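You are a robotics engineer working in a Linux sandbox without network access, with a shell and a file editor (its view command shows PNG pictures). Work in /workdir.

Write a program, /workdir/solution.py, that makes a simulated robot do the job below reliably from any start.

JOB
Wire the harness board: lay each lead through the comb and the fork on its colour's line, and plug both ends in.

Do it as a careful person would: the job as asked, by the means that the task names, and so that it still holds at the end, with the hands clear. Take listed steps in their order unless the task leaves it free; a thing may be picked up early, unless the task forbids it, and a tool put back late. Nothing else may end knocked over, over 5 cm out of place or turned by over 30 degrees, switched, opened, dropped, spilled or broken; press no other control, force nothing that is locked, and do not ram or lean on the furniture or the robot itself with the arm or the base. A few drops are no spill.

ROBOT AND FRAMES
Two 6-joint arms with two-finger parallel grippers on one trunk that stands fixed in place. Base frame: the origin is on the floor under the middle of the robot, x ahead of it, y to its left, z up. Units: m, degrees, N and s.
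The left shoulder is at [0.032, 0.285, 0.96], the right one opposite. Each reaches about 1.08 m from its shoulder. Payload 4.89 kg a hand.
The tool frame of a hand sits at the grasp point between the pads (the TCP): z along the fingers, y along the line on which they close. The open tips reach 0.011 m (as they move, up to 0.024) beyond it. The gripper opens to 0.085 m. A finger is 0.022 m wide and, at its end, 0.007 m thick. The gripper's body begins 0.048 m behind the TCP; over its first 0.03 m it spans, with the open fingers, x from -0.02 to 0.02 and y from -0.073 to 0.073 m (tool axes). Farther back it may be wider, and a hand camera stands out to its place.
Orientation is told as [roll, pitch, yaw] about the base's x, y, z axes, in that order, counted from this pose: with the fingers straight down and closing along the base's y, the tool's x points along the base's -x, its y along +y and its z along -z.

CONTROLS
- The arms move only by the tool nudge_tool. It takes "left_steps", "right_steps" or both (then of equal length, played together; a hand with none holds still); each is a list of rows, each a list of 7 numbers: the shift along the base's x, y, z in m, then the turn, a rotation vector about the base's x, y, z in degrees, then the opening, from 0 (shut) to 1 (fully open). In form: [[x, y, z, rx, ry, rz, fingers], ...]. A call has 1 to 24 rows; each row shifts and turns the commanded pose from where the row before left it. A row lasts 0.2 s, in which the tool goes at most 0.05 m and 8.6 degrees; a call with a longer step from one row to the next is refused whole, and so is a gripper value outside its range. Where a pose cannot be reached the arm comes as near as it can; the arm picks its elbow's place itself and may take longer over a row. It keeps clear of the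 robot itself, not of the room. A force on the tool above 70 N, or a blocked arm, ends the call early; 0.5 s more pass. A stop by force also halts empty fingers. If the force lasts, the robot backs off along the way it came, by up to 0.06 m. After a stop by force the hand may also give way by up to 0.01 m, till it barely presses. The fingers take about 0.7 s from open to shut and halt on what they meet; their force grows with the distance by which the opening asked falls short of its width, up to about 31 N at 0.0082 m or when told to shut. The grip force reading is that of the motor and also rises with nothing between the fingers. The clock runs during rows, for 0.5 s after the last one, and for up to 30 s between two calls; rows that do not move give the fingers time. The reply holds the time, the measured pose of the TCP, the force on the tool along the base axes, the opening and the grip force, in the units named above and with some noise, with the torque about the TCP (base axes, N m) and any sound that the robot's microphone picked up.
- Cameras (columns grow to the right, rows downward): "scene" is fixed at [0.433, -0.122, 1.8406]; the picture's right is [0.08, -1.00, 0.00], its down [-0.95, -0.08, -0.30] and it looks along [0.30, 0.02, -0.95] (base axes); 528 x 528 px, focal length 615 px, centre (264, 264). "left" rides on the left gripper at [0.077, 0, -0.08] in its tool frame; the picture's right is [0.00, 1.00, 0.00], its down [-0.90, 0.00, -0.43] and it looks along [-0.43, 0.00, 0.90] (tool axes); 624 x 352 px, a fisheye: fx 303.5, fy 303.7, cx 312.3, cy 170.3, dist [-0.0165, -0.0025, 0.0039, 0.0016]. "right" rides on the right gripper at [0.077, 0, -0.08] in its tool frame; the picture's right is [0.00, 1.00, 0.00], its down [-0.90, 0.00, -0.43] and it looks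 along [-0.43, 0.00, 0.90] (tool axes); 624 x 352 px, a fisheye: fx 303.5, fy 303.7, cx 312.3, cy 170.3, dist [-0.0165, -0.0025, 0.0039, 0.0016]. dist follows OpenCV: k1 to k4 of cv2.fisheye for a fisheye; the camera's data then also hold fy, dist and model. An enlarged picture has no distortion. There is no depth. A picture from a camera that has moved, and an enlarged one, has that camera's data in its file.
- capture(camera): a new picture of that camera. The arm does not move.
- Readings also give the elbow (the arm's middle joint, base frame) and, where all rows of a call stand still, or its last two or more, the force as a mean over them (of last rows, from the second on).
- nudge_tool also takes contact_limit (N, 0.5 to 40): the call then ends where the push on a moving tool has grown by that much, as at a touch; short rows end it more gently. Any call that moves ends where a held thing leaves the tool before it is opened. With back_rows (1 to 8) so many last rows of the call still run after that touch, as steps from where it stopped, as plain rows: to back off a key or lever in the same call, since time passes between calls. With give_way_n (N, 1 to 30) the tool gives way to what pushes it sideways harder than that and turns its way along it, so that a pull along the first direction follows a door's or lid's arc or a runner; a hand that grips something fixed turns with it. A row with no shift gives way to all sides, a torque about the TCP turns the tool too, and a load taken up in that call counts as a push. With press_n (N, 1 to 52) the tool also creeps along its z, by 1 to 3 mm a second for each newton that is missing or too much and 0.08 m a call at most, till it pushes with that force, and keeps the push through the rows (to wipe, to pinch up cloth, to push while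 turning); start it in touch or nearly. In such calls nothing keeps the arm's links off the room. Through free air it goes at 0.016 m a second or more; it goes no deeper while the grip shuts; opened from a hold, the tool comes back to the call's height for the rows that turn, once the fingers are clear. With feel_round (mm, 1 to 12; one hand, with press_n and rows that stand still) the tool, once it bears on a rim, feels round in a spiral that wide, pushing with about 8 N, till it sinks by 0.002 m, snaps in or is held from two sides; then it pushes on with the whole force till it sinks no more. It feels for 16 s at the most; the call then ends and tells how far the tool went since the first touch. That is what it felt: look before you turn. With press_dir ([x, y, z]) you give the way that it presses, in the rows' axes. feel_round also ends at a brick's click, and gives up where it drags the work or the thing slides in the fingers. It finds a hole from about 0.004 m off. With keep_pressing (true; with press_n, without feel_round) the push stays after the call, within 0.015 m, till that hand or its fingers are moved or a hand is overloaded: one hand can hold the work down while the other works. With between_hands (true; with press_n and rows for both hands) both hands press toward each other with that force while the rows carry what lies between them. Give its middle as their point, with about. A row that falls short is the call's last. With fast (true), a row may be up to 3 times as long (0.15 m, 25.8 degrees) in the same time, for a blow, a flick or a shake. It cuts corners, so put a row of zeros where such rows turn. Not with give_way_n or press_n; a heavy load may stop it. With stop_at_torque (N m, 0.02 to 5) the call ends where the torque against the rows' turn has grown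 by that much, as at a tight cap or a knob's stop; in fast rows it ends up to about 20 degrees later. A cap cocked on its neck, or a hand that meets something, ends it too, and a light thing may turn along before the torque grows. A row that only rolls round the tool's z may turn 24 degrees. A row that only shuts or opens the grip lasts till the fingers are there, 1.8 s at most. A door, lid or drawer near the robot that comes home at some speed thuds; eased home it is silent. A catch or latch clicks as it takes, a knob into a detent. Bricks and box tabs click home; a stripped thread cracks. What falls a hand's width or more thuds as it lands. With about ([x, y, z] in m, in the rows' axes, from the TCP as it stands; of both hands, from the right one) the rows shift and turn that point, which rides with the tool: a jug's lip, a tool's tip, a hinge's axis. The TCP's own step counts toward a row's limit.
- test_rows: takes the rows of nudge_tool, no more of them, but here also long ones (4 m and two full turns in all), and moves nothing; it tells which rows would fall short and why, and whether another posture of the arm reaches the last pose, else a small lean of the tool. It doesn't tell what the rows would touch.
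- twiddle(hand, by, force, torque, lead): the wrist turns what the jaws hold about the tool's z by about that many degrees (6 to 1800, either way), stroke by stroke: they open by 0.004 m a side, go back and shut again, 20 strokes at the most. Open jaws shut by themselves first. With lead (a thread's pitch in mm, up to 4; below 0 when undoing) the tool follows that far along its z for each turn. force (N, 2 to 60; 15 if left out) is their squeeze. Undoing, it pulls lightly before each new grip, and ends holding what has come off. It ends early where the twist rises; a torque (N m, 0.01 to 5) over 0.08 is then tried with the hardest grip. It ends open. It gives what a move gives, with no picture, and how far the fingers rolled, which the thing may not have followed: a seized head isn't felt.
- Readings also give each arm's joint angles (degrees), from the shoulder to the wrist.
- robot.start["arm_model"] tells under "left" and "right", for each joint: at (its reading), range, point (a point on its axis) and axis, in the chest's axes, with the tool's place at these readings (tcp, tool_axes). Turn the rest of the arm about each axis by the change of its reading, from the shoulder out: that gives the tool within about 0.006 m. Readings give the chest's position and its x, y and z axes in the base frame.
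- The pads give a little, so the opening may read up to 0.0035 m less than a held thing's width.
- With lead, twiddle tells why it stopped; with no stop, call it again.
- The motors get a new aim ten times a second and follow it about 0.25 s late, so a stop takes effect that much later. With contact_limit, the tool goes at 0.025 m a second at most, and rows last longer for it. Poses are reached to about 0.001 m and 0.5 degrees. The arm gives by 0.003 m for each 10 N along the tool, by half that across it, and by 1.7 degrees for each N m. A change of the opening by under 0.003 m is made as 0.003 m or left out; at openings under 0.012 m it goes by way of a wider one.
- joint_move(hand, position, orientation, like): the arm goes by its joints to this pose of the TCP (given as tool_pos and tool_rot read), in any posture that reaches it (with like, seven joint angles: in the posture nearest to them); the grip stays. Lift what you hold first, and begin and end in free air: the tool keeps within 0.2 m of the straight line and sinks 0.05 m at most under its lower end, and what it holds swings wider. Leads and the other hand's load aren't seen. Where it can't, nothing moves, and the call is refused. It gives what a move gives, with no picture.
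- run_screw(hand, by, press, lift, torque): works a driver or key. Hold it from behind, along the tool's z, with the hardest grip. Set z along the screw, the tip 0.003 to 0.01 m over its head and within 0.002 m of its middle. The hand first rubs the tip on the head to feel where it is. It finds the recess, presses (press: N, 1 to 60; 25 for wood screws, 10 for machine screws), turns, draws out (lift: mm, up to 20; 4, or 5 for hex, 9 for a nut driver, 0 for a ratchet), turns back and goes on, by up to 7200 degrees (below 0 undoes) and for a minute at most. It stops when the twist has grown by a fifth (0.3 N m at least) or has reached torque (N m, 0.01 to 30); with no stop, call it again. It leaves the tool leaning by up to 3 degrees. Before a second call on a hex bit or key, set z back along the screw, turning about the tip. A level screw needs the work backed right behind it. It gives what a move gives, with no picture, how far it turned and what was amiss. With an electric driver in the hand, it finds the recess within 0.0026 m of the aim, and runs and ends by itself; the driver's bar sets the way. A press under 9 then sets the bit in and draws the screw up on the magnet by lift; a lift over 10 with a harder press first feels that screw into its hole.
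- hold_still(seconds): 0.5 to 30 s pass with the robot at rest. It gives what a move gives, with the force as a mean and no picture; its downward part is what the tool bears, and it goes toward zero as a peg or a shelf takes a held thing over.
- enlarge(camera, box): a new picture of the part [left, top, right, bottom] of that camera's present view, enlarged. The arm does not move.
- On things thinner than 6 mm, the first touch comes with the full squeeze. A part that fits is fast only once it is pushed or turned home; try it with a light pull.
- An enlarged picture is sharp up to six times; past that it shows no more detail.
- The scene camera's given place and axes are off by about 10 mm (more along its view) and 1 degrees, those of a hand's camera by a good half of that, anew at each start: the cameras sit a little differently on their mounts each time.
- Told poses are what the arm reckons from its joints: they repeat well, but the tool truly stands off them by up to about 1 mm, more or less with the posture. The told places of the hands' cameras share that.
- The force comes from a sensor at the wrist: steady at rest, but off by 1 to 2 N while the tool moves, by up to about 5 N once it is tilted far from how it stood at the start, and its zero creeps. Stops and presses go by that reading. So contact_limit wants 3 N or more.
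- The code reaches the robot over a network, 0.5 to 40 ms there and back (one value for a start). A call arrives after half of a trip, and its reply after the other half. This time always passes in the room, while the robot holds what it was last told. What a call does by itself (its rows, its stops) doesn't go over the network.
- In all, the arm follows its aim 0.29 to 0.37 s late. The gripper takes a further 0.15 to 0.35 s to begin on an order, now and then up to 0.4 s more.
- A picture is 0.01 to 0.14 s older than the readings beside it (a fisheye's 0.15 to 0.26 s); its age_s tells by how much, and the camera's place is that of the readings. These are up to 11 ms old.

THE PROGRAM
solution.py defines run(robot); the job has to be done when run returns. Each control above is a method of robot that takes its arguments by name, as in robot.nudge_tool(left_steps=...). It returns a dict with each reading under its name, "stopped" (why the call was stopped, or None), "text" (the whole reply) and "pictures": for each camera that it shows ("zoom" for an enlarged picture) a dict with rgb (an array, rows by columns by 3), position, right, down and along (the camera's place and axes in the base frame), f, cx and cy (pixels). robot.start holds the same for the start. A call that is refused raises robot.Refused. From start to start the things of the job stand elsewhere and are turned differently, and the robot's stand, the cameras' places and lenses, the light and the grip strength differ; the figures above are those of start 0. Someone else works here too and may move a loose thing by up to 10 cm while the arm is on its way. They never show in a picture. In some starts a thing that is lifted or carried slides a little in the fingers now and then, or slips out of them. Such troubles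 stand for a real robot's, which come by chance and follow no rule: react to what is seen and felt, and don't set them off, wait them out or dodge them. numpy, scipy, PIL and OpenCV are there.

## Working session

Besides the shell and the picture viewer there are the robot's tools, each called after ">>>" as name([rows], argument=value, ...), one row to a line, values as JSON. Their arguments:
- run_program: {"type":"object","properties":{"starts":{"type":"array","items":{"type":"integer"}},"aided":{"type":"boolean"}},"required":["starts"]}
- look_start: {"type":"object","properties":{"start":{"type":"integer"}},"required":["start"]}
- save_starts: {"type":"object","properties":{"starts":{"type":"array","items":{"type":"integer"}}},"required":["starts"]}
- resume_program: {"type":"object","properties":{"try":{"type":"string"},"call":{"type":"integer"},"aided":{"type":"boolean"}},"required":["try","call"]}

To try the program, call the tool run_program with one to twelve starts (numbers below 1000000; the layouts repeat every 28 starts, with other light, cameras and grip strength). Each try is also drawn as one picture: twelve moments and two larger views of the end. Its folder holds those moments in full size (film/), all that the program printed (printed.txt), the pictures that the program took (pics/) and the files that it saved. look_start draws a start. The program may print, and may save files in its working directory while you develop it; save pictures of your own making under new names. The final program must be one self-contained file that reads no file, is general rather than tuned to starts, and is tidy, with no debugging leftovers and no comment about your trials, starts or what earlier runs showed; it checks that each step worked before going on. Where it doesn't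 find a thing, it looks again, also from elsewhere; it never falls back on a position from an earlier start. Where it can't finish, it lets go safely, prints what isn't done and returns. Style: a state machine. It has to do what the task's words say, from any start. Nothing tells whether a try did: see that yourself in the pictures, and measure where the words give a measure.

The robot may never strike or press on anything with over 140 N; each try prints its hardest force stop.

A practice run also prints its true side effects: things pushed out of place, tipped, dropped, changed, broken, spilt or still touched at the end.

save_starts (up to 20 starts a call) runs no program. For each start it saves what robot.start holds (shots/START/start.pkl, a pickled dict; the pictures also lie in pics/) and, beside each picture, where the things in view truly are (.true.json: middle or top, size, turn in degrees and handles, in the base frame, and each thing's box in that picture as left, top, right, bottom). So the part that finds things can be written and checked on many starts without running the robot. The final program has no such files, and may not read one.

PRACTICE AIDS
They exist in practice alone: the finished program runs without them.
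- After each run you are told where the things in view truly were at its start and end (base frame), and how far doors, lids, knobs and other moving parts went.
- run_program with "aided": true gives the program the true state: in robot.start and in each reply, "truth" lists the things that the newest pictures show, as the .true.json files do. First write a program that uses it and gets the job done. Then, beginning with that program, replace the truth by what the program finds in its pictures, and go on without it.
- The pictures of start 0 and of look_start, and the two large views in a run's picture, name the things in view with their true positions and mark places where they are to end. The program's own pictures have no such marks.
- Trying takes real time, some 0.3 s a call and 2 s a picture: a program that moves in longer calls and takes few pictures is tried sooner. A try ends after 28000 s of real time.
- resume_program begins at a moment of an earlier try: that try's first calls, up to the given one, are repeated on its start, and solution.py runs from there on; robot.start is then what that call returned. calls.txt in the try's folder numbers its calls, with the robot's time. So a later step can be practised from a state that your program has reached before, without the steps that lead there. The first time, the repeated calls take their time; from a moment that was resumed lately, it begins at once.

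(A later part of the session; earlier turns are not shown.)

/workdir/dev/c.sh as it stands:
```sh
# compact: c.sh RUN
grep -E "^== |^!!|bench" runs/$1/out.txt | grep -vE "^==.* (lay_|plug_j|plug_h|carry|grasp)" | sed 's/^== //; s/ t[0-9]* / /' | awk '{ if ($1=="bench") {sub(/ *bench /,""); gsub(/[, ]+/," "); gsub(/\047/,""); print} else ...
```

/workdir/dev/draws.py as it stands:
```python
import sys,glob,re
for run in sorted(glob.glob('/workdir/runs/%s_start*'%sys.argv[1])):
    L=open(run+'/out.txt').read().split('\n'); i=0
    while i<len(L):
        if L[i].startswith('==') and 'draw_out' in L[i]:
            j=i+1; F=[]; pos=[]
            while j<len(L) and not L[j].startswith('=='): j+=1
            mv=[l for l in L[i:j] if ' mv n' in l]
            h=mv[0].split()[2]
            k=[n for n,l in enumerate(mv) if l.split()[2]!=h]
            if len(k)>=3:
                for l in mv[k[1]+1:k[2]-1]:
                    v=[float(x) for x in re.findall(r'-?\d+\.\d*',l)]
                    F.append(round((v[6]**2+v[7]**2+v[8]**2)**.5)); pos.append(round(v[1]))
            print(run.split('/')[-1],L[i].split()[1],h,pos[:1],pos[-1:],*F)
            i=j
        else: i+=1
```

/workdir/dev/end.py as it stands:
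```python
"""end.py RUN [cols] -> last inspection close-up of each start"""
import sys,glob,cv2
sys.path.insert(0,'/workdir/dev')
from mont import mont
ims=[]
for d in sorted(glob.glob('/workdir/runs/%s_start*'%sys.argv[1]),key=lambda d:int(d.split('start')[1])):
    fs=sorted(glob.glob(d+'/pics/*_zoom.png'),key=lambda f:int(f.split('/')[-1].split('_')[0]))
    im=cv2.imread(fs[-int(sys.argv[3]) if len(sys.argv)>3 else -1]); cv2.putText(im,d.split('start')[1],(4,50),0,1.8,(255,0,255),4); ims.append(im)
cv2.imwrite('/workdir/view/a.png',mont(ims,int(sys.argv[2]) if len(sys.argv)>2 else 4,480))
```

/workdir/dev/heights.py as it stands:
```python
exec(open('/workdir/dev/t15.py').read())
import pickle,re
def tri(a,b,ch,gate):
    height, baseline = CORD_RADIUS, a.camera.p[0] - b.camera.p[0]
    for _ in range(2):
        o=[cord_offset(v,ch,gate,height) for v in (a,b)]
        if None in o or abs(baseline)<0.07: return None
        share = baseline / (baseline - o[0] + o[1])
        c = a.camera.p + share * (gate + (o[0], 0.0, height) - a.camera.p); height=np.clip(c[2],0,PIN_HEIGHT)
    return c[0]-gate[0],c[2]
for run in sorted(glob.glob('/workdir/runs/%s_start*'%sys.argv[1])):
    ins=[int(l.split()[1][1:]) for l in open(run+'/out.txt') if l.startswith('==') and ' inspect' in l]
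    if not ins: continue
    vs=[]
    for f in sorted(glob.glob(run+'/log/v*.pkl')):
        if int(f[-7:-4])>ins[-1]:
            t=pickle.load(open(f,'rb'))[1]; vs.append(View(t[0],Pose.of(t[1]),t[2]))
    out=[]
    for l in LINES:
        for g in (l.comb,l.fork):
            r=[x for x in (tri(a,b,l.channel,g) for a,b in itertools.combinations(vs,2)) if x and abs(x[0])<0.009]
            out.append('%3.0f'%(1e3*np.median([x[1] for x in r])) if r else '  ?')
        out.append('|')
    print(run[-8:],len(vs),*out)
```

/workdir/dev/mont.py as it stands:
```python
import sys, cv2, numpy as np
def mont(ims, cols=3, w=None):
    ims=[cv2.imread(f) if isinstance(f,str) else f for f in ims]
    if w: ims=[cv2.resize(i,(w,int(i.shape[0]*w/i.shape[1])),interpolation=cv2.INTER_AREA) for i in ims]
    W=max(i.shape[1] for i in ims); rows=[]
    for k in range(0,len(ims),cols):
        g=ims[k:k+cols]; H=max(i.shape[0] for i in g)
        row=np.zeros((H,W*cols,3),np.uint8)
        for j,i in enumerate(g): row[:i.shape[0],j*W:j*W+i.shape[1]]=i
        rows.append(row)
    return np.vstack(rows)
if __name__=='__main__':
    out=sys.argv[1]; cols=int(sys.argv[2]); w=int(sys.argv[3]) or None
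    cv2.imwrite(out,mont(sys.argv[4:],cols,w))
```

```bash
cd /workdir; for s in 227 283 31 255 137; do echo "### $s"; bash dev/c.sh 059_start$s 600 | tail -n +4 | grep -v "blue: \[" | cut -c1-330; done; python3 dev/draws.py 059; python3 dev/heights.py 059
```

```text
### 227
n112 look yellow| n154 survey yellow| {red: ([[254 286 81] [151 -182 -87]] 0.0) blue: ([[180 264 84] [188 -292 -108]] 1.0)} chart [228. 11. 0.5] [red]
n164 look blue| n166 fetch blue| n184 survey blue| {red: ([[254 286 81] [139 -163 -78]] 0.6) blue: ([[-125 102 90] [-28 -438 -84]] 0.0)} chart [228. 10.5 0.5] [red]
n194 look blue| n238 survey blue| {red: ([[254 286 81] [139 -163 -78]] 0.0)} chart [228. 10.5 0.5] [red]
n248 look red| n250 unsnag red| n257 survey red| {red: ([[128 290 96] [137 -182 -75]] 0.0)} chart [183.5 18.5 15.5] [red]
n267 look red| n269 unsnag red| n269 slide_chart red| n274 survey red| {red: ([[121 145 96] [137 -321 -72]] 0.0)} chart [ 209. -118.5 28.9] [red]
n284 look red| n286 unsnag red| n286 draw_out red| !! red: the right hand fell short| n291 recover red| n294 survey red| {red: ([[114 148 105] [136 -324 -78]] 0.0)} chart [ 208.5 -116.5 28.5] [red]
n304 look red| n306 unsnag red| n306 draw_out red| !! red: the cord has not come out of the chart's foot| n345 recover red| n345 survey red| {red: ([[128 436 84] [124 -41 -81]] 0.0)} chart [ 181. -127. 19.8] []
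n355 look red| n357 unsnag red| n357 draw_out red| n374 survey red| {red: ([[108 17 -87]] 0.0)} chart [ 181. -127. 19.8] []
{red: ([[128 496 84] [108 17 -87]] 0.0)} chart [ 182. -122. 19.1] []
n397 slide_chart | n402 survey | {red: ([[108 17 -87]] 0.0)} chart [198.5 6.5 10.6] []
{red: ([[128 495 84] [108 18 -87]] 0.0)} chart [197.5 2.5 10.6] []
n425 slide_chart | n429 survey | {red: ([[108 17 -87]] 0.0)} chart [221.5 7. 6.2] []
{red: ([[128 496 84] [108 18 -87]] 0.0)} chart [219. 2.5 6.7] []
n452 look red| n455 relocate red| n462 look red| n464 survey red| {red: ([[101 326 99] [-89 41 -108]] 0.0)} chart [220.5 7. 6.4] []
n474 look red| n477 relocate red| n484 look red| !! red: the cord has come out of a slot| n547 unplug red| n581 survey red| {} chart [220.5 7. 6.4] []
n591 inspect | !! All four leads are wired.| 
### 283
n130 look yellow| n133 relocate yellow| n140 look yellow| n143 survey yellow| {red: ([[254 287 81] [151 -181 -87]] 0.6) blue: ([[180 264 84] [188 -291 -108]] 1.6) yellow: ([[81 226 96] [145 -330 -87]] 0.0)} chart [228. 11. 0.5] [red]
n153 look yellow| n195 survey yellow| {red: ([[254 287 81] [151 -181 -87]] 0.0) blue: ([[180 264 84] [188 -291 -108]] 1.0)} chart [228. 11. 0.5] [red]
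n205 look blue| n207 fetch blue| n225 survey blue| {red: ([[254 287 81] [142 -164 -78]] 0.0) blue: ([[-125 105 93] [-42 -439 -63]] 0.0)} chart [228. 11. 0.5] [red]
n235 look blue| n279 survey blue| {red: ([[254 287 81] [142 -164 -78]] 0.0)} chart [227.5 11.5 0.4] [red]
n289 look red| n291 unsnag red| n298 survey red| {red: ([[129 289 99] [140 -183 -75]] 0.0)} chart [187. 16. 15.5] [red]
n308 look red| n310 unsnag red| n310 slide_chart red| n315 survey red| {red: ([[126 153 96] [137 -311 -69]] 0.0)} chart [ 209. -112.5 28.3] [red]
n325 look red| n327 unsnag red| n327 draw_out red| !! red: the right hand fell short| n332 recover red| n335 survey red| {red: ([[117 156 99] [136 -312 -72]] 0.0)} chart [ 208.5 -109.5 27.8] [red]
n345 look red| n347 unsnag red| n347 draw_out red| !! red: the cord has not come out of the chart's foot| n386 recover red| n389 survey red| {red: ([[124 -36 -81]] 0.0)} chart [ 175.5 -112. 17.4] []
{red: ([[126 434 87] [124 -38 -81]] 0.0)} chart [ 174.5 -114. 17.2] []
n412 look red| n414 unsnag red| n414 draw_out red| n431 survey red| {red: ([[107 24 -90]] 0.0)} chart [ 175.5 -112. 17.4] []
{red: ([[127 495 87] [107 23 -90]] 0.0)} chart [ 174.5 -116.5 17.7] []
n454 slide_chart | n459 survey | {red: ([[107 30 -84]] 0.0)} chart [185.5 6. 10.4] []
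{red: ([[127 495 87] [107 30 -84]] 0.0)} chart [186. 1.5 10.4] []
n482 slide_chart | n486 survey | {red: ([[107 30 -84]] 0.0)} chart [215.5 8. 4.5] []
{red: ([[127 495 87] [106 30 -84]] 0.0)} chart [214.5 5.5 4.8] []
n509 look red| n512 relocate red| n519 look red| n521 survey red| {red: ([[111 416 87] [52 14 -27]] 0.0)} chart [215.5 8. 4.5] []
n531 look red| n586 survey red| {} chart [215.5 8. 4.5] []
n596 inspect | !! All four leads are wired.| 
### 31
n112 look yellow| n154 survey yellow| {red: ([[253 287 81] [151 -181 -87]] 0.0) blue: ([[180 264 81] [189 -292 -108]] 1.0)} chart [228. 10. 1.1] [red]
n164 look blue| n166 fetch blue| n184 survey blue| {red: ([[254 287 81] [134 -161 -78]] 0.6) blue: ([[-126 107 93] [-26 -445 -84]] 0.0)} chart [228. 10. 1.1] [red]
n194 look blue| n238 survey blue| {red: ([[254 287 81] [134 -161 -78]] 0.0)} chart [228. 10. 1.1] [red]
n248 look red| n250 unsnag red| n257 survey red| {red: ([[127 289 96] [132 -184 -78]] 0.0)} chart [183.5 15. 16.6] [red]
n267 look red| n269 unsnag red| n269 slide_chart red| n274 survey red| {red: ([[117 141 96] [128 -328 -78]] 0.0)} chart [ 208.5 -122. 29.8] [red]
n284 look red| n286 unsnag red| n286 draw_out red| !! red: the cord has not come out of the chart's foot| n318 recover red| n318 survey red| {red: ([[130 286 69] [151 -186 -66]] 0.0)} chart [ 206.5 -125.5 30.3] [red]
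n328 look red| n330 unsnag red| n330 draw_out red| !! red: something is in the fingers' way| n336 recover red| n342 survey red| {red: ([[129 287 72] [149 -184 -69]] 0.0)} chart [ 215. -117.5 28. ] [red]
n352 look red| n354 unsnag red| n354 draw_out red| n380 survey red| {red: ([[127 436 84] [127 -40 -87]] 0.0)} chart [ 209. -120.5 24. ] []
n390 slide_chart | n395 survey | {red: ([[127 435 84] [127 -40 -87]] 0.0)} chart [243.5 -66. 11.8] []
n405 slide_chart | n409 survey | {red: ([[127 435 87] [127 -40 -87]] 0.0)} chart [244.5 -64. 11.2] []
n419 look red| n422 relocate red| n429 look red| n431 survey red| {red: ([[124 395 81] [79 -75 -90]] 0.0)} chart [244.5 -64. 11.2] []
n441 look red| n495 survey red| {} chart [244.5 -64. 11.2] []
n505 inspect | !! All four leads are wired.| !! The wiring chart is not back in its place.| 
### 255
n122 look yellow| n164 survey yellow| {red: ([[254 288 81] [151 -181 -87]] 0.0) blue: ([[180 265 84] [188 -292 -108]] 1.0)} chart [227. 9.5 0.8] [red]
n174 look blue| n176 fetch blue| n194 survey blue| {red: ([[254 287 81] [137 -162 -78]] 0.6) blue: ([[-128 105 93] [-32 -439 -78]] 0.0)} chart [227. 9. 0.8] [red]
n204 look blue| n248 survey blue| {red: ([[254 287 81] [137 -162 -78]] 0.0)} chart [227. 9. 0.8] [red]
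n258 look red| n260 unsnag red| n267 survey red| {red: ([[129 289 96] [135 -183 -75]] 0.0)} chart [187.5 12.5 16.3] [red]
n277 look red| n279 unsnag red| n279 slide_chart red| n284 survey red| {red: ([[122 141 96] [131 -326 -75]] 0.0)} chart [ 219.5 -125.5 29.9] [red]
n294 look red| n296 unsnag red| n296 draw_out red| !! red: the cord has not come out of the chart's foot| n335 recover red| n338 survey red| {red: ([[127 425 87] [126 -48 -87]] 0.0)} chart [ 194. -130. 21.1] []
n348 look red| n350 unsnag red| n350 draw_out red| n367 survey red| {red: ([[113 9 -93]] 0.0)} chart [ 194.5 -130. 21. ] []
{red: ([[129 481 87] [113 9 -93]] 0.0)} chart [ 213. -179. 21.5] []
n390 slide_chart | n395 survey | {red: ([[113 8 -93]] 0.0)} chart [ 235.5 -100. 9.3] []
{red: ([[128 482 87] [113 8 -93]] 0.0)} chart [236. -92. 8.6] []
n418 slide_chart | n423 survey | {red: ([[113 9 -93]] 0.0)} chart [220.5 7.5 1.8] []
{red: ([[129 482 87] [113 9 -93]] 0.0)} chart [221.5 10.5 1.5] []
n446 look red| n449 relocate red| n456 look red| n458 survey red| {red: ([[113 143 3] [-70 52 123]] 0.0)} chart [220.5 8. 1.8] []
n468 look red| n470 fetch red| n486 survey red| {red: ([[26 381 105] [-117 -12 -27]] 0.0)} chart [220.5 8. 1.8] []
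n496 look red| n499 relocate red| n506 look red| n508 survey red| {red: ([[52 402 78] [-117 4 -36]] 0.0)} chart [220.5 8. 1.8] []
n518 look red| n562 survey red| {} chart [220.5 8. 1.8] []
n572 inspect | !! All four leads are wired.| 
### 137
n150 look red| n153 relocate red| n160 look red| n162 survey red| {red: ([[113 150 87] [138 -338 -90]] 1.0) yellow: ([[161 286 87] [145 -275 -78]] 0.0)} chart [ 276.5 -144. 9.8] []
n171 look yellow| n174 relocate yellow| n181 look yellow| n183 survey yellow| {red: ([[114 151 96] [139 -340 -87]] 1.9) yellow: ([[76 227 99] [144 -284 -75]] 0.0)} chart [ 276.5 -144. 9.8] []
n192 look yellow| n242 survey yellow| {red: ([[121 -13 63]] 0.0)} chart [ 274.5 -141. 9.4] []
{red: ([[120 -14 66]] 0.0)} chart [ 275. -142.5 9.7] []
n264 look red| n266 fetch red| n282 survey red| {red: ([[-127 32 90] [-54 -421 -54]] 0.0)} chart [ 276.5 -144. 9.8] []
n291 look red| n349 survey red| {} chart [ 276.5 -144. 9.8] []
n358 inspect | !! yellow: the cord has come out of a slot| n379 survey yellow| {} chart [ 276.5 -144. 9.8] []
n388 unplug yellow| n418 survey yellow| {} chart [ 274.5 -141. 9.4] []
n427 inspect | !! All four leads are wired.| 
059_start227 n286 l [] []
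059_start227 n306 l [136] [408] 3 10 17 18 13 16 15 17 21 13 13 14 16 11 17 11 17 21 25 27 23 27 29 32 33 33 1 1
059_start227 n357 l [419] [470] 1 1 1 1 1 1
059_start229 n227 r [-174] [-317] 7 9 10 9 16 22 20 11 18 1 1 1 1 1 1
059_start255 n296 l [127] [397] 2 5 10 15 17 19 17 21 25 26 23 23 23 23 24 25 28 28 30 31 33 34 1 1 0 0 1 1
059_start255 n350 l [407] [458] 1 1 0 2 1 1
059_start257 n222 r [-174] [-295] 2 8 9 7 8 12 15 0 1 1 1 0 1
059_start283 n327 l [] []
059_start283 n347 l [143] [413] 2 7 13 17 19 20 21 23 25 27 12 15 16 15 17 17 13 15 20 22 26 29 28 26 27 28 1 1
059_start283 n414 l [418] [469] 1 0 1 1 0 1
059_start285 n220 r [-172] [-294] 4 8 9 9 8 11 14 1 0 1 1 0 0
059_start3 n283 l [134] [385] 1 7 13 15 12 16 19 20 22 13 18 20 22 23 25 27 29 30 22 25 27 15 15 25 24 0
059_start3 n356 l [300] [461] 3 9 11 10 11 14 20 25 27 34 34 1 1 0 1 1 1
059_start31 n286 l [129] [313] 2 8 13 12 13 16 12 18 22 25 23 24 24 27 28 28 30 31 32 33 39
059_start31 n330 l [] []
059_start31 n354 l [270] [412] 1 3 6 9 8 14 19 23 26 1 0 1 1 0 0
start135 2  -0  -3 |   1  -3 |  -1  -2 |  -3  -2 |
start137 2   1   2 |   3   0 |  11   1 |  -3  -2 |
start138 2   1  -1 |  -1  -2 |   2   2 |   7  -1 |
start139 2   3   2 |   3   1 |   3  -0 |   4  -1 |
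start227 2  21   0 |   3  -0 |   4  -1 |   9   1 |
start229 2   3   1 |  11   0 |   1  -1 |   0  -2 |
start255 2   9  -1 | -14  -3 |  -1  -1 | -11  -4 |
start257 2   3  -0 |   1   1 |   3   1 |   1   1 |
start283 2  13 -11 |   2  -1 |   2   2 |   9   2 |
start285 2   1  -2 |   1   1 |   1  -2 | -10   2 |
9_start3 2   4   4 |  -1   3 |  -1   1 |  -1  -5 |
_start31 2  15  -1 |   2  -1 |   1   1 |   3  -0 |
```

```bash
cd /workdir; for s in 227 283; do grep -B8 -A8 'fell short$\|over 70\|force on the tool exceeded\|too high\|70 N' runs/059_start$s/out.txt | cut -c1-420; echo -------; done; python3 dev/end.py 059 4
```

```text
left_finger_gap: 0.0066
left_grip_force: 35.4
left_joint angles: [3.6, 70.7, 0.0, 49.3, 142.3, 51.1, 103.8]
left_elbow: [0.4599, 0.388, 1.1]
right_tool_pos: [0.9229, 0.0126, 0.8762]
right_tool_rot: [4.8, -35.3, -12.2]
right_wrist_force: 
       mv n291 r [ 95.   61.2 124. ] err [-3.2  4.3 25.4] F [-14.7  -4.2  34.9] gap 85.4
!! red: the right hand fell short
== n291 t451 recover red
       mv n292 l [113.5 131.3  16.2] err [-0.2 -3.3 -8.3] F [ 15.6  -1.3 -34.3] gap 6.6
       mv n293 l [114.  131.5  17. ] err [0.5 0.2 0.8] F [ 17.2  -1.9 -33. ] gap 25.4
     n294 stopped in row 3 (right hand): the force on the tool passed its limit at 80 N (the reading | None
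       mv n294 l [106.3 148.8  41.5] err [ -1.4   1.5 -43.5] F [-1.5  6.1 -5.2] gap 25.0
== n294 t455 survey red
       mv n295 l [-447.3  545.1  300. ] err [-0.4 -4.6  2.2] F [-0.1  0.7  0.4] gap 40.2 r [-449.1 -451.7  296. ] err [-0.1 -1.4 -1.8] F [ 0.2 -0.5 -1. ] gap 40.2
   bench {'red': ([[114, 148, 105], [136, -324, -78]], 0.0)} chart [ 208.5 -116.5   28.5] ['red']
-------
left_finger_gap: 0.0068
left_grip_force: 24.9
left_joint angles: [3.0, 71.0, 0.0, 48.6, 141.0, 50.7, 103.0]
left_elbow: [0.4613, 0.3919, 1.0981]
right_tool_pos: [0.9254, 0.0191, 0.8753]
right_tool_rot: [4.3, -35.0, -12.6]
right_wrist_fo
       mv n332 r [ 98.1  68.4 123.2] err [-1.9  4.3 24.6] F [-15.2  -6.5  35.9] gap 85.6
!! red: the right hand fell short
== n332 t520 recover red
       mv n333 l [117.5 139.2  16.2] err [-0.  -3.4 -8. ] F [ 17.   -1.7 -35.6] gap 6.4
       mv n334 l [117.7 139.1  16.9] err [ 0.2 -0.1  0.7] F [ 19.4  -1.8 -35.2] gap 24.4
     n335 stopped in row 3 (left hand): the force on the tool passed its limit at 80 N (the readings | None
       mv n335 l [110.6 154.3  40.9] err [ -1.   -0.6 -44.1] F [-1.4  4.6 -4.9] gap 24.8
== n335 t523 survey red
       mv n336 l [-447.8  546.1  299.5] err [-1.  -3.8  1.6] F [ 0.2  0.4 -0.1] gap 40.0 r [-449.3 -449.1  296.9] err [-1.4  1.  -1. ] F [-0.2 -0.6  0.1] gap 40.4
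   bench {'red': ([[117, 156, 99], [136, -312, -72]], 0.0)} chart [ 208.5 -109.5   27.8] ['red']
-------
```

```bash
cd /workdir; ls; wc -l src/*.py; ls runs | tail -15
```

```text
__pycache__
dev
pics
runs
shots
solution.py
src
start0
view
   214 src/a_geometry.py
   500 src/b_vision.py
   207 src/c_rig.py
   151 src/d_bench.py
   225 src/e_handling.py
   786 src/f_machine.py
  2083 total
058_start162
058_start163
058_start164
059_start135
059_start137
059_start138
059_start139
059_start227
059_start229
059_start255
059_start257
059_start283
059_start285
059_start3
059_start31
```

```bash
cd /workdir; cat src/f_machine.py
```

```text
# --------------------------------------------------------------------------
# The state machine
# --------------------------------------------------------------------------

PARKED, PARKED_GAP = Pose((0.38, 0.50, 1.05), attitude(60)), 40 * MM
SEARCHES = [(PARKED, "scene"), (Pose((0.25, 0.62, 1.05), attitude(60)), "scene"),
            (Pose((0.55, 0.20, 1.20), attitude(0)), "left"), (Pose((0.55, 0.20, 1.20), attitude(0)), "right")]
TILES = [mm(x, y, 0) for x in (200, -100) for y in (400, 0, -400)]
TILE_WIDTH = 0.42
END_OF = {"left": "junction", "right": "holder"}
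STANDOFF = 24 * MM
PUSH_FORCE, PULL_FORCE, TAUT_FORCE = 28.0, 2.5, 5.0
PULLS = mm(3, 4.5, 6, 7.5)
CATENARY = 0.55
LAY_HEIGHTS = [mm(60, -4), mm(48, -12)]
WATCH_Y, WATCH_Z = 150 * MM, 260 * MM
FLAT_CURL, RAISED_CURL, CURL_HEIGHTS = (10, 0, 0, 0), (30, 40, 40, 30), mm(59, 51, 44, 41)
IN_SLOT = SLOT_PITCH / 2 - MM
PULLING_HOOKS, HOLDING_HOOKS, PUSHING_HOOKS = (40,), (40, 30), (30, 20, 12)
DRAW_FORCE, CORD_GIVE, EASY_STRETCH = 36.0, 1.2 * MM, 55 * MM
CARRY_Z = 130 * MM
FRONT_X, LANDING, DANGLE = -128 * MM, mm(-45, 410, 0), 15 * MM
HANDY_HOLDS = 24
MAX_SETBACKS = 18
MAX_RELOCATIONS = 4
MAX_CHART_PULLS, MAX_CHART_MOVES = 15, 25
MAX_BALKS = 2
MAX_STEPS = 500


def plug_at(boot, way, pitch=0.0):
    """The plug with its boot's end at this place and its nose along a level way, raised by pitch."""
    return Pose(boot, turn((bearing(way) - 90) * EZ) @ turn(pitch * EX)) @ Pose(-BOOT_END)


class Wiring:
    """Each state is a method that returns the next state; whatever goes wrong leads to recover."""

    def __init__(self, robot):
        self.rig = Rig(robot)
        self.overview = None
        self.bench = None
        self.line = None
        self.seated = {line: set() for line in LINES}
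        self.lifted = set()
        self.wired = set()
        self.setbacks = collections.Counter()
        self.loose = {}
        self.held = {}
        self.awkward = set()
        self.relocations = collections.Counter()
        self.balks = []
        self.failed_lays = collections.Counter()
        self.caught = set()
        self.easy_draws = collections.Counter()
        self.chart_home = None
        self.chart_moves = 0
        self.pushed_corners = []
        self.disturbed = False

    def run(self):
        state = self.find_board
        for _ in range(MAX_STEPS):
            try:
                state = state()
            except Exception as trouble:
                self.note(trouble)
                state = self.recover
            if state is None:
                break
        else:
            self.free(HANDS)
            self.park()
        missing = [line.name for line in LINES if line not in self.wired]
        print("Not wired: " + ", ".join(missing) if missing else "All four leads are wired.")
        if self.chart_off_home(50 * MM, 30):
            print("The wiring chart is not back in its place.")

    def note(self, setback):
        print(f"{self.line.name if self.line else 'board'}: {setback}")
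        self.setbacks[self.line] += 1

    def balk(self, hands, why, count=1):
        """Notes vain attempts at these hands' plugs where they lie, and gives the Trouble to raise."""
        self.balks += count * [(self.line, self.loose[hand].p) for hand in hands if hand in self.loose]
        return Trouble(why)

    def defiant(self, plug):
        """Whether this loose plug has defied the fingers where it lies."""
        return sum(line is self.line and length(place - plug.p) < 25 * MM for line, place in self.balks) >= MAX_BALKS

    # Moves and looks that several states share

    def move(self, paths, gaps=None, **options):
        """A move that has to go through, with no plug lost on the way."""
        stopped = self.rig.move(paths, gaps, **options)
        if any(self.rig.gap(hand) < 10 * MM for hand in self.held):
            raise Trouble("a plug has slipped out of the fingers")
        if self.rig.heard("pop"):
            raise Trouble("a plug has been pulled out")
        if stopped:
            raise Trouble(stopped)

    def park(self, left=PARKED):
        """Takes the left hand to a pose in the base frame and the right one to its mirror image, if they are empty."""
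        right = Pose(left.p * (1, -1, 1), attitude(-yaw_and_lean(left.R)[0]))
        paths = {hand: [self.rig.board.inv() @ pose] for hand, pose in zip(HANDS, (left, right)) if hand not in self.held}
        for _ in range(3):
            if not self.rig.move(paths, {hand: PARKED_GAP for hand in paths}, settle=1):
                break

    def overlook(self):
        """Overlapping views of the bench from the scene camera."""
        size = np.array(self.overview.rgb.shape[1::-1])
        half = size.min() / 5
        bench = self.overview.pixels(np.array([(x, y, 0.0) for x, y in itertools.product(*np.linspace(*BENCH_AREA, 20).T)]))
        middles = map(np.array, itertools.product(*np.linspace(half, size - half, 3).T))
        return [self.rig.zoom("scene", middle, half) for middle in middles
                if np.abs(bench - middle).max(axis=1).min() < 0.7 * half]

    def scout(self):
        """Views of the whole bench from the hands' cameras."""
        views = []
        for tile in TILES:
            hand = "left" if tile[1] >= 0 else "right"
            self.move({hand: [self.rig.within_reach(hand, looking_at(tile, TILE_WIDTH, attitude(0)), tile)]}, settle=2)
            views.append(self.rig.enlarge(hand, tile, TILE_WIDTH))
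        self.park()
        return views

    def plug_of(self, hand):
        """Where the plug that is this hand's business is now."""
        if hand in self.held:
            return self.rig.tool(hand) @ self.held[hand]
        return self.loose.get(hand) or self.line.seat(END_OF[hand])

    def room(self, hand, with_chart=True):
        others = [plug for other, plug in self.loose.items() if other != hand]
        return Room(self.rig, hand, self.bench.relief(self.line, others, with_chart))

    def spots(self, hand, room, near, change=0.0):
        return room.spots(near, self.plug_of(OTHER[hand]), self.line.cord_length, bool(self.seated[self.line]), change)

    def holding(self, hand, plug):
        """The tool pose that puts the held plug there, leaned if the arm needs it."""
        return self.rig.within_reach(hand, plug @ self.held[hand].inv(), plug(BOOT_END))

    def trailing(self, corners, height):
        """The right hand's pose from which the cord hangs in a flat catenary.

        The cord runs from a plug's boot over the corners, and passes the last one at this height.
        """
        legs = np.diff(level(np.array(corners)), axis=0)
        distance, way = np.linalg.norm(legs, axis=1).sum(), unit(legs[-1])
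        first = (height - corners[0][2]) / distance - distance / CATENARY / 2
        last = math.asinh(self.line.cord_length / CATENARY + math.sinh(first))
        boot = (level(corners[-1]) + (CATENARY * (last - first) - distance) * way
                + (corners[0][2] + CATENARY * (math.cosh(last) - math.cosh(first))) * EZ)
        return self.holding("right", plug_at(boot, way, min(25.0, math.degrees(math.atan(math.sinh(last))))))

    def descend(self, tools, touch=3.5):
        """Lowers the fingers the last bit, stopping at a touch."""
        stopped = self.rig.move({hand: [tool] for hand, tool in tools.items()}, step=3 * MM, contact_limit=touch)
        if any(length(self.rig.tool(hand).p - tool.p) > 6 * MM for hand, tool in tools.items()):
            raise self.balk([hand for hand in tools if hand in (stopped or "")], "something is in the fingers' way")

    def shut(self, plugs, width):
        """Shuts each hand on its plug."""
        self.rig.grip(plugs, 0.0)
        gripped = [hand for hand in plugs if abs(self.rig.gap(hand) - width) < 2.5 * MM]
        for hand in gripped:
            self.held[hand] = squared(self.rig.tool(hand).inv() @ plugs[hand])
            self.loose.pop(hand, None)
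        if len(gripped) < len(plugs):
            raise self.balk(set(plugs) - set(gripped), "the fingers have missed a plug")

    def let_go(self, hand, gap):
        """Opens the fingers and lifts them clear."""
        self.rig.grip([hand], gap)
        self.held.pop(hand, None)
        self.lift_clear(hand)

    def lift_clear(self, hand):
        clear = backed(self.rig.tool(hand), 25 * MM)
        self.rig.go(hand, clear, self.rig.within_reach(hand, clear.shifted(max(0.0, HOVER - clear.p[2]) * EZ)))

    def put_down(self, hand, room, way):
        """Sets the plug down and opens as wide as there is room, since its cord may turn it."""
        self.move({hand: way[:-1]}, step=25 * MM, **({"contact_limit": TAUT_FORCE} if self.seated[self.line] else {}))
        self.rig.go(hand, way[-1].shifted(-1.5 * MM * EZ), step=3 * MM, contact_limit=3.5)
        plug, width = self.plug_of(hand), round(self.rig.gap(hand), 3)
        self.let_go(hand, next((gap for gap in width + mm(24, 18, 12) if room.allows(way[-1], gap)), width + 8 * MM))
        self.loose[hand] = flat_plug(plug.p, bearing(plug.R[:, 1]))

    def set_aside(self, hand):
        """Puts the held plug down: near at hand if its lead is plugged in, else in front of the board."""
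        room, tool, plug = self.room(hand), self.rig.tool(hand), self.plug_of(hand)
        near = plug if self.seated[self.line] else Pose((FRONT_X, plug.p[1], 0.0), plug.R)
        ways = (room.way_to(spot, tool, plug, self.rig.gap(hand)) for spot in self.spots(hand, room, near))
        way = next(filter(None, ways), None)
        if way is None:
            raise Trouble("there is no room")
        self.put_down(hand, room, way)

    def free(self, hands):
        """Puts down what these hands hold, at worst right below them, and lifts them clear."""
        if len(self.held) == 2:
            tools = {hand: self.rig.tool(hand) for hand in HANDS}
            self.rig.move({hand: [Pose((x, tool.p[1], max(tool.p[2], CARRY_Z)), tool.R) for x in (tool.p[0], FRONT_X)]
                           for hand, tool in tools.items()}, contact_limit=10)
        for hand in hands:
            try:
                if hand in self.held:
                    self.set_aside(hand)
                elif self.rig.tool(hand).p[2] < HOVER:
                    self.rig.go(hand, backed(self.rig.tool(hand), 12 * MM))
                    self.let_go(hand, max(self.rig.gap(hand), GRASP_GAP))
            except Trouble as trouble:
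                print(f"while freeing the {hand} hand: {trouble}")
            if hand in self.held:
                height = self.plug_of(hand).p[2] - TABLE_Z
                self.rig.go(hand, self.rig.tool(hand).shifted(-height * EZ), contact_limit=3.5)
                self.let_go(hand, self.rig.gap(hand) + 8 * MM)

    def reach_down(self, hand, tool, gap):
        self.move({hand: [backed(tool, APPROACH).shifted(40 * MM * EZ), backed(tool, APPROACH)]}, {hand: gap})
        self.descend({hand: backed(tool, -2 * MM)})

    def pick(self, hand, room, spots):
        """Takes a loose plug so that it can be put on one of the spots, and gives the way there."""
        plug, spots = self.loose[hand], list(spots)
        holds = room.holds(plug)
        plans = ((tool, width, room.way_to(spot, tool, plug, width))
                 for tier in (holds[:HANDY_HOLDS], holds[HANDY_HOLDS:]) for spot in spots for tool, width in tier)
        tool, width, way = next((plan for plan in plans if plan[2]), (None, None, None))
        if way is None:
            raise self.balk([hand], "a plug lies where it cannot be taken", MAX_BALKS)
        self.reach_down(hand, tool, width + 6 * MM)
        self.shut({hand: plug}, width)
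        return way

    def nip(self, hand, room, spots):
        """Moves a loose plug to the first of the spots to which there is a way."""
        self.relocations[self.line, hand] += 1
        if self.relocations[self.line, hand] % MAX_RELOCATIONS == 0:
            raise self.balk([hand], "a plug does not stay where it is put", MAX_BALKS)
        self.put_down(hand, room, self.pick(hand, room, spots))

    def front_spots(self, hand):
        """Where this hand may leave its plug for the other hand when it lays the lead out."""
        side, room = SIDE[hand], self.room(OTHER[hand])
        landing = flat_plug(LANDING * (1, side, 1), 90 * side)
        for heading in (-90, -60, -30, 0, 30):
            near = flat_plug((FRONT_X, landing.p[1] - side * self.line.cord_length, TABLE_Z), heading * side)
            yield from itertools.islice(room.spots(near, landing, self.line.cord_length, False, 0.0), 6)

    def straddle(self, hand, tool, side):
        """Brings the open fingers astride the chart's edge, by a way round the front of its overhanging panel."""
        ready, here = backed(ajar(tool, side), 70 * MM), self.rig.tool(hand)
        far = backed(ready, 50 * MM).shifted(40 * MM * EZ)
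        clear = Pose((min(here.p[0], far.p[0]), here.p[1], max(here.p[2], far.p[2])), here.R)
        self.move({hand: [self.rig.within_reach(hand, clear), far, ready]}, {hand: FULL_GAP})
        self.descend({hand: ajar(tool, side)}, 8)

    def withdraw(self, hand, side):
        """Takes the fingers off the chart's edge."""
        loose = backed(ajar(self.rig.tool(hand), side), 12 * MM)
        clear = backed(loose, 60 * MM)
        self.move({hand: [loose, clear, clear.shifted(40 * MM * EZ)]}, step=20 * MM)

    def chart_way(self, hand, goal, hooks):
        """Tool poses that slide the chart's edge on this hand's side toward a goal, as far as there is reach."""
        room, chart = self.room(hand, with_chart=False), self.bench.chart
        step = (chart.inv() @ goal).six()
        ways = (room.chart_holds([chart @ Pose.of(share * step) for share in np.linspace(0, far, 5)], hand, hooks)
                for far in (1.0, 0.75, 0.5, 0.3))
        return next(filter(None, ways), None)

    def chart_off_home(self, shift=25 * MM, angle=12):
        """Whether the chart has been moved by the robot and stands this far off its place."""
        if not self.chart_moves or self.bench.chart is None:
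            return False
        off = self.chart_home.inv() @ self.bench.chart
        return length(off(CHART_MIDDLE) - CHART_MIDDLE) > shift or length(turn_vector(off.R)) > angle

    def chart_push(self):
        """A hand and its way to push the chart back toward its place, or None; a push that was in vain is not repeated."""
        offsets = {}
        for hand in HANDS:
            corner = (self.chart_home.inv() @ self.bench.chart)(SIDE[hand] * CHART_HALF * EY)
            if all(length(corner - earlier) > 15 * MM for earlier in self.pushed_corners):
                offsets[hand] = max(-corner[0], SIDE[hand] * corner[1] - CHART_HALF), corner
        for hand, (offset, corner) in sorted(offsets.items(), key=lambda item: -item[1][0]):
            way = offset > 15 * MM and self.chart_way(hand, self.chart_home, PUSHING_HOOKS)
            if way:
                self.pushed_corners.append(corner)
< truncated lines 299-508 >
...not over:
                return self.look
            hand = OTHER[self.bench.snag(over[0], True)]
            return functools.partial(self.look, [hand], functools.partial(self.fetch, hand))
        choices = handy or plugs
        plug = choices[self.setbacks[self.line] % len(choices)]
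        hand = "left" if self.rig.board(plug.p)[1] > 0 else "right"
        self.loose = dict(zip((hand, OTHER[hand]), [plug] + [other for other in plugs if other is not plug]))
        if handy:
            return functools.partial(self.look, [hand], functools.partial(self.fetch, hand))
        if len(plugs) < 2:
            raise Trouble("a plug is not to be seen")
        return functools.partial(self.tug, hand)

    def look(self, hands=None, then=None):
        """Hovers over the lead's loose plugs and measures them closely."""
        hands = hands or list(self.loose)
        rooms = {hand: self.room(hand) for hand in hands}
        unseen = list(hands)
        for swing in (0, 40, -40):
            self.move({hand: [rooms[hand].lookout(self.loose[hand], swing)] for hand in unseen},
                      {hand: GRASP_GAP for hand in unseen}, settle=2)
            for hand in list(unseen):
                guess = self.loose[hand]
                view = self.rig.enlarge(hand, guess.p, 0.09)
                if length(guess.p - self.line.seat(END_OF[hand]).p) < 35 * MM and sticks_in(view, self.line, END_OF[hand]):
                    self.seated[self.line].add(END_OF[hand])
                    return functools.partial(self.unplug, hand, self.plug_junction) if hand == "left" else self.choose
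                plug = locate_plug(view, self.line.channel, guess)
                if plug is not None and length(plug.p - guess.p) < 15 * MM:
                    unseen.remove(hand)
                elif self.disturbed:
                    return self.survey
                self.loose[hand] = plug or guess
            if not unseen:
                self.awkward = {hand for hand in hands if rooms[hand].grasp(self.loose[hand]) is None}
                return then or (self.relocate if self.awkward else self.grasp)
        raise self.balk(unseen, "a plug is not where it was")

    def unsnag(self):
        """Takes the next step toward freeing a cord that is caught in the slit along the chart's foot.

        It is drawn out at the slit's nearer end while the other hand holds the chart there.  Where that
        hand cannot reach, the plug is first brought forward and the chart's corner swung after it.
        """
        hand, chart = self.bench.snag(self.line, True), self.bench.chart
        plug, room, far_room = self.loose[hand], self.room(hand), self.room(OTHER[hand], with_chart=False)
        stops = far_room.chart_holds([chart], hand, HOLDING_HOOKS)
        draw = stops and room.draw(plug, stops[0])
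        if draw:
            return functools.partial(self.draw_out, hand, stops[0], *draw)
        if stops or plug.p[0] > BOARD_HALF[0] + 100 * MM:
            places = [(x, np.clip(plug.p[1], -0.38, 0.38), TABLE_Z + BODY_HALF[2]) for x in BOARD_HALF[0] + mm(32, 45, 58)]
            spots = [flat_plug(place, 90 * SIDE[hand]) for place in places if length(place - plug.p) > 12 * MM]
            self.chart_moves += 1
            self.nip(hand, room, spots)
            return self.survey
        goals = (swung(chart, hand).shifted(-SIDE[hand] * inward * EY) for inward in mm(*range(10, 160, 10)))
        goal = next((goal for goal in goals if far_room.chart_holds([goal], hand, HOLDING_HOOKS, 20 * MM)), None)
        way = goal and self.chart_way(hand, goal, PULLING_HOOKS)
        if way is None or self.chart_moves >= MAX_CHART_PULLS:
            raise Trouble("the chart does not come within reach")
        return functools.partial(self.slide_chart, hand, way)

    def draw_out(self, hand, stop, tool, way):
        """Pulls the plug away along the chart's foot until its cord has come easily for a good stretch."""
        self.reach_down(hand, backed(tool, MM), COLLAR_GAP)
        self.rig.grip([hand], 0.0)
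        if not MM < self.rig.gap(hand) < 2 * BODY_HALF[2]:
            raise self.balk([hand], "the fingers have missed a plug")
        self.chart_moves, self.pushed_corners = self.chart_moves + 1, []
        self.move({hand: way[:1]})
        self.straddle(OTHER[hand], stop, hand)
        idle, easy = self.rig.force(hand), 0.0
        for pose in way[1:]:
            stopped = self.rig.go(hand, pose, step=3 * MM, settle=2, loaded=True)
            pull = length(self.rig.force(hand) - idle)
            easy = easy + DRAW_STROKE if pull < 3.5 and self.rig.gap(hand) > MM else 0.0
            if stopped or pull > DRAW_FORCE or easy > EASY_STRETCH:
                break
        eased = self.rig.tool(hand).shifted(-SIDE[hand] * pull * CORD_GIVE * EY)
        down = Pose((BOARD_HALF[0] + 32 * MM, eased.p[1], TABLE_Z + FINGERTIP + 4 * MM), eased.R)
        self.rig.go(hand, eased, step=5 * MM)
        self.withdraw(OTHER[hand], hand)
        self.rig.go(hand, Pose(level(down.p) + eased.p * EZ, down.R), down, step=5 * MM, contact_limit=TAUT_FORCE)
        self.let_go(hand, CORD_GAP)
        if easy < EASY_STRETCH:
            raise Trouble("the cord has not come out of the chart's foot")
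        self.caught.remove(self.line)
        self.easy_draws[self.line] += 1
        return self.survey

    def slide_chart(self, hand, way):
        """Slides the chart along the table by its edge on this hand's side."""
        self.chart_moves += 1
        self.straddle(hand, way[0], hand)
        self.rig.go(hand, *way, step=5 * MM, contact_limit=10)
        self.withdraw(hand, hand)
        return self.survey

    def relocate(self):
        """Moves a plug that cannot be grasped as it lies to a spot where it can."""
        hand = max(self.awkward, key=lambda hand: self.loose[hand].p[0])
        room, change = self.room(hand), self.relocations[self.line, hand] % MAX_RELOCATIONS * 20 * MM
        self.nip(hand, room, self.spots(hand, room, self.loose[hand], change))
        self.disturbed = True
        return self.look

    def tug(self, hand):
        """Brings a plug that the fingers cannot get at out into the open by its cord."""
        self.balks.clear()
        plug, cord = self.loose[hand], self.bench.cords[self.line]
        if length(cord[0] - plug.p) > length(cord[-1] - plug.p):
            cord = cord[::-1]
        room = Room(self.rig, hand, self.bench.relief(self.line, list(self.loose.values())))
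        spots = list(self.spots(hand, room, plug))
        plans = ((tool, room.way_by_cord(spot, tool, plug)) for tool in room.cord_holds(cord) for spot in spots)
        tool, way = next((plan for plan in plans if plan[1]), (None, None))
        if way is None:
            raise Trouble("a cord lies where it cannot be taken")
        self.reach_down(hand, backed(tool, 2 * MM), CORD_GAP)
        self.rig.grip([hand], 0.0)
        self.rig.go(hand, *way, step=5 * MM, contact_limit=TAUT_FORCE)
        self.let_go(hand, CORD_GAP)
        return self.survey

    def fetch(self, hand):
        """Picks the lead up by this hand's plug alone."""
        self.pick(hand, self.room(hand), self.front_spots(hand))
        return self.lay_out

    def lay_out(self):
        """Hoists the lead by the one plug in hand and lays it out afresh.

        The other plug is let down beyond the board's end; the held one goes in front of the board, for the other hand.
        """
        (hand, held), = self.held.items()
        side, cord_length = SIDE[hand], self.line.cord_length
        self.lifted.add(self.line)
        self.loose, self.balks = {}, []
        room, landing = self.room(hand), LANDING * (1, side, 1)
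        ways = (room.way_to(spot, spot.shifted(HOVER * EZ) @ held.inv(), spot.shifted(HOVER * EZ), self.rig.gap(hand))
                for spot in self.front_spots(hand))
        way = next(filter(None, ways), None)
        if way is None:
            raise Trouble("there is no room to lay the lead out")

        def hanging(y, height):
            """The tool pose from which the other plug's nose hangs at this height."""
            bend = np.array([landing[0], y, height + cord_length + DANGLE])
            return self.rig.within_reach(hand, way[-1].shifted(bend - (way[-1] @ held)(2 * BOOT_END)), bend, 100)

        self.park()
        self.move({hand: [backed(self.rig.tool(hand), APPROACH).shifted(40 * MM * EZ)]}, contact_limit=TAUT_FORCE)
        top, here = hanging(0.0, HOVER), self.rig.tool(hand)
        self.move({hand: [Pose(here.p + 0.2 * (top.p - here.p), top.R)]}, step=10 * MM)
        self.move({hand: [top]}, contact_limit=TAUT_FORCE)
        self.move({hand: [hanging(landing[1], HOVER)]}, step=15 * MM, settle=8)
        self.move({hand: [hanging(landing[1], TABLE_Z), hanging(landing[1] - side * 0.1, TABLE_Z - 0.07), way[2]]},
                  step=12 * MM)
        self.put_down(hand, room, way[2:])
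        return self.survey

    def grasp(self):
        tools = {hand: self.room(hand).grasp(plug) for hand, plug in self.loose.items()}
        self.move({hand: [backed(tool, 55 * MM), backed(tool, APPROACH)] for hand, tool in tools.items()}, settle=1)
        self.descend(tools)
        self.shut(dict(self.loose), 2 * BODY_HALF[0])
        self.lifted.add(self.line)
        self.move({hand: [self.rig.tool(hand).shifted(45 * MM * EZ)] for hand in tools}, contact_limit=10, settle=1)
        return self.carry if "left" in tools else self.lay_comb

    def carry(self):
        """Lifts the lead clear by both plugs and brings it before the junction, hanging over its comb slot."""
        line = self.line
        for hand in HANDS:
            self.look_at_hold(hand)
        left, right = (self.plug_of(hand)(BOOT_END) for hand in HANDS)
        ready = line.seat("junction").shifted(-STANDOFF * EY)
        along, way = unit(level(right - left)), unit(level(line.comb - ready(BOOT_END)))
        apart, span = length(right - left), line.cord_length - 12 * MM
        sag = math.sqrt(3 / 8 * apart * max(0.0, line.cord_length - apart))
        height = max(CARRY_Z, PIN_HEIGHT + 25 * MM + sag)
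        middle = np.array([((left[0] + right[0]) / 2 + ready.p[0]) / 2, (left[1] + right[1]) / 2, height])
        self.move({hand: [self.holding(hand, self.plug_of(hand).shifted((height - boot[2]) * EZ)),
                          self.holding(hand, plug_at(middle - SIDE[hand] * along * span / 2, -SIDE[hand] * along))]
                   for hand, boot in zip(HANDS, (left, right))}, contact_limit=10)
        above = ready.shifted(0.11 * EZ)
        self.move({"left": [self.holding("left", plug) for plug in (above, ready)],
                   "right": [self.holding("right", plug_at(above(BOOT_END) + span * unit(way + 0.25 * EZ), way, 20)),
                             self.trailing([ready(BOOT_END), line.comb - STANDOFF * EY], PIN_HEIGHT + 28 * MM)]}, step=30 * MM, settle=2)
        return self.plug_junction

    def plug_junction(self):
        self.plug_in("left")
        return self.lay_comb if self.held else self.survey

    def lay_comb(self):
        self.look_at_hold("right")
        tool = self.rig.tool("right")
        if tool.p[2] < 0.1:
            self.move({"right": [tool.shifted(25 * MM * EZ + 5 * MM * EY)]}, contact_limit=10)
        if not self.lay([self.line.seat("junction")(BOOT_END), self.line.comb]):
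            return self.lay_again("the cord does not drop into the comb")
        return self.lay_fork

    def lay_fork(self):
        if not self.lay([self.line.seat("junction")(BOOT_END), self.line.comb, self.line.fork]):
            return self.lay_again("the cord does not drop into the fork")
        return self.lay_slack

    def lay_slack(self):
        """Brings the plug before its holder, turned aside on the way so that the spare cord curls up behind it.

        The left fingers keep the cord from sliding back through the fork and arching out of a slot.
        """
        line, pitches = self.line, self.keep_down()
        free = line.cord_length - length(line.comb - line.seat("junction")(BOOT_END)) - length(line.fork - line.comb)
        way, side = unit(line.fork - line.comb), np.sign(line.bow)
        askew = turn(-45 * side * EZ) @ -EY
        ready = line.seat("holder").shifted(STANDOFF * EY)
        boots = [line.fork + (free - 24 * MM) * way, line.fork + 0.8 * free * turn(line.bow * EZ) @ -EY,
                 level(ready(BOOT_END)) + mm(15 * side, -8, 0), level(ready(BOOT_END))]
        plugs = map(plug_at, boots + np.outer(CURL_HEIGHTS, EZ), (way, askew, askew, -EY), pitches)
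        self.move({"right": [self.holding("right", plug) for plug in plugs] + [ready @ self.held["right"].inv()]},
                  step=20 * MM, settle=2)
        return self.plug_holder

    def plug_holder(self):
        self.plug_in("right")
        self.lift_clear("left")
        if self.strays([self.line]):
            return functools.partial(self.unplug, "right", self.lay_again("the cord has come out of a slot"))
        self.wired.add(self.line)
        return self.survey

    def unplug(self, hand, then):
        """Pulls a plug out of its socket."""
        seat = self.line.seat(END_OF[hand])
        tool, inward = grasps(seat)[0], seat.R[:, 1]
        self.move({hand: [backed(tool, HOVER), backed(tool, APPROACH)]}, {hand: GRASP_GAP}, settle=1)
        self.descend({hand: tool})
        self.shut({hand: seat}, 2 * BODY_HALF[0])
        self.rig.go(hand, tool.shifted(-STANDOFF * inward), step=2 * MM, contact_limit=40)
        if (tool.p - self.rig.tool(hand).p) @ inward < STANDOFF / 2:
            self.let_go(hand, 27 * MM)
            raise Trouble(f"the plug does not come out of the {END_OF[hand]}")
        self.seated[self.line].discard(END_OF[hand])
        return then

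    def inspect(self):
        """Checks that every cord still lies in its slots; one that seems not to is looked at once more."""
        doubtful = self.strays(self.wired) if self.wired else set()
        strays = [line for line in LINES if line in doubtful and self.strays([line])]
        for line in strays:
            self.line = line
            self.note("the cord has come out of a slot")
            self.failed_lays[line] += 1
            self.wired.remove(line)
        self.park()
        return self.survey if strays else None

    def recover(self):
        """Frees the hands; a lead that has been left hanging by one plug is laid out afresh instead."""
        emptied = [hand for hand in self.held if self.rig.gap(hand) < 1.5 * MM]
        for hand in emptied:
            self.loose[hand] = self.plug_of(hand)
            del self.held[hand]
        self.free([hand for hand in HANDS if not emptied or hand not in self.held])
        if self.held:
            return self.lay_out
        if self.setbacks[None] >= MAX_SETBACKS:
            self.park()
            return None
        return self.survey if self.bench else self.find_board


def run(robot):
    Wiring(robot).run()
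```

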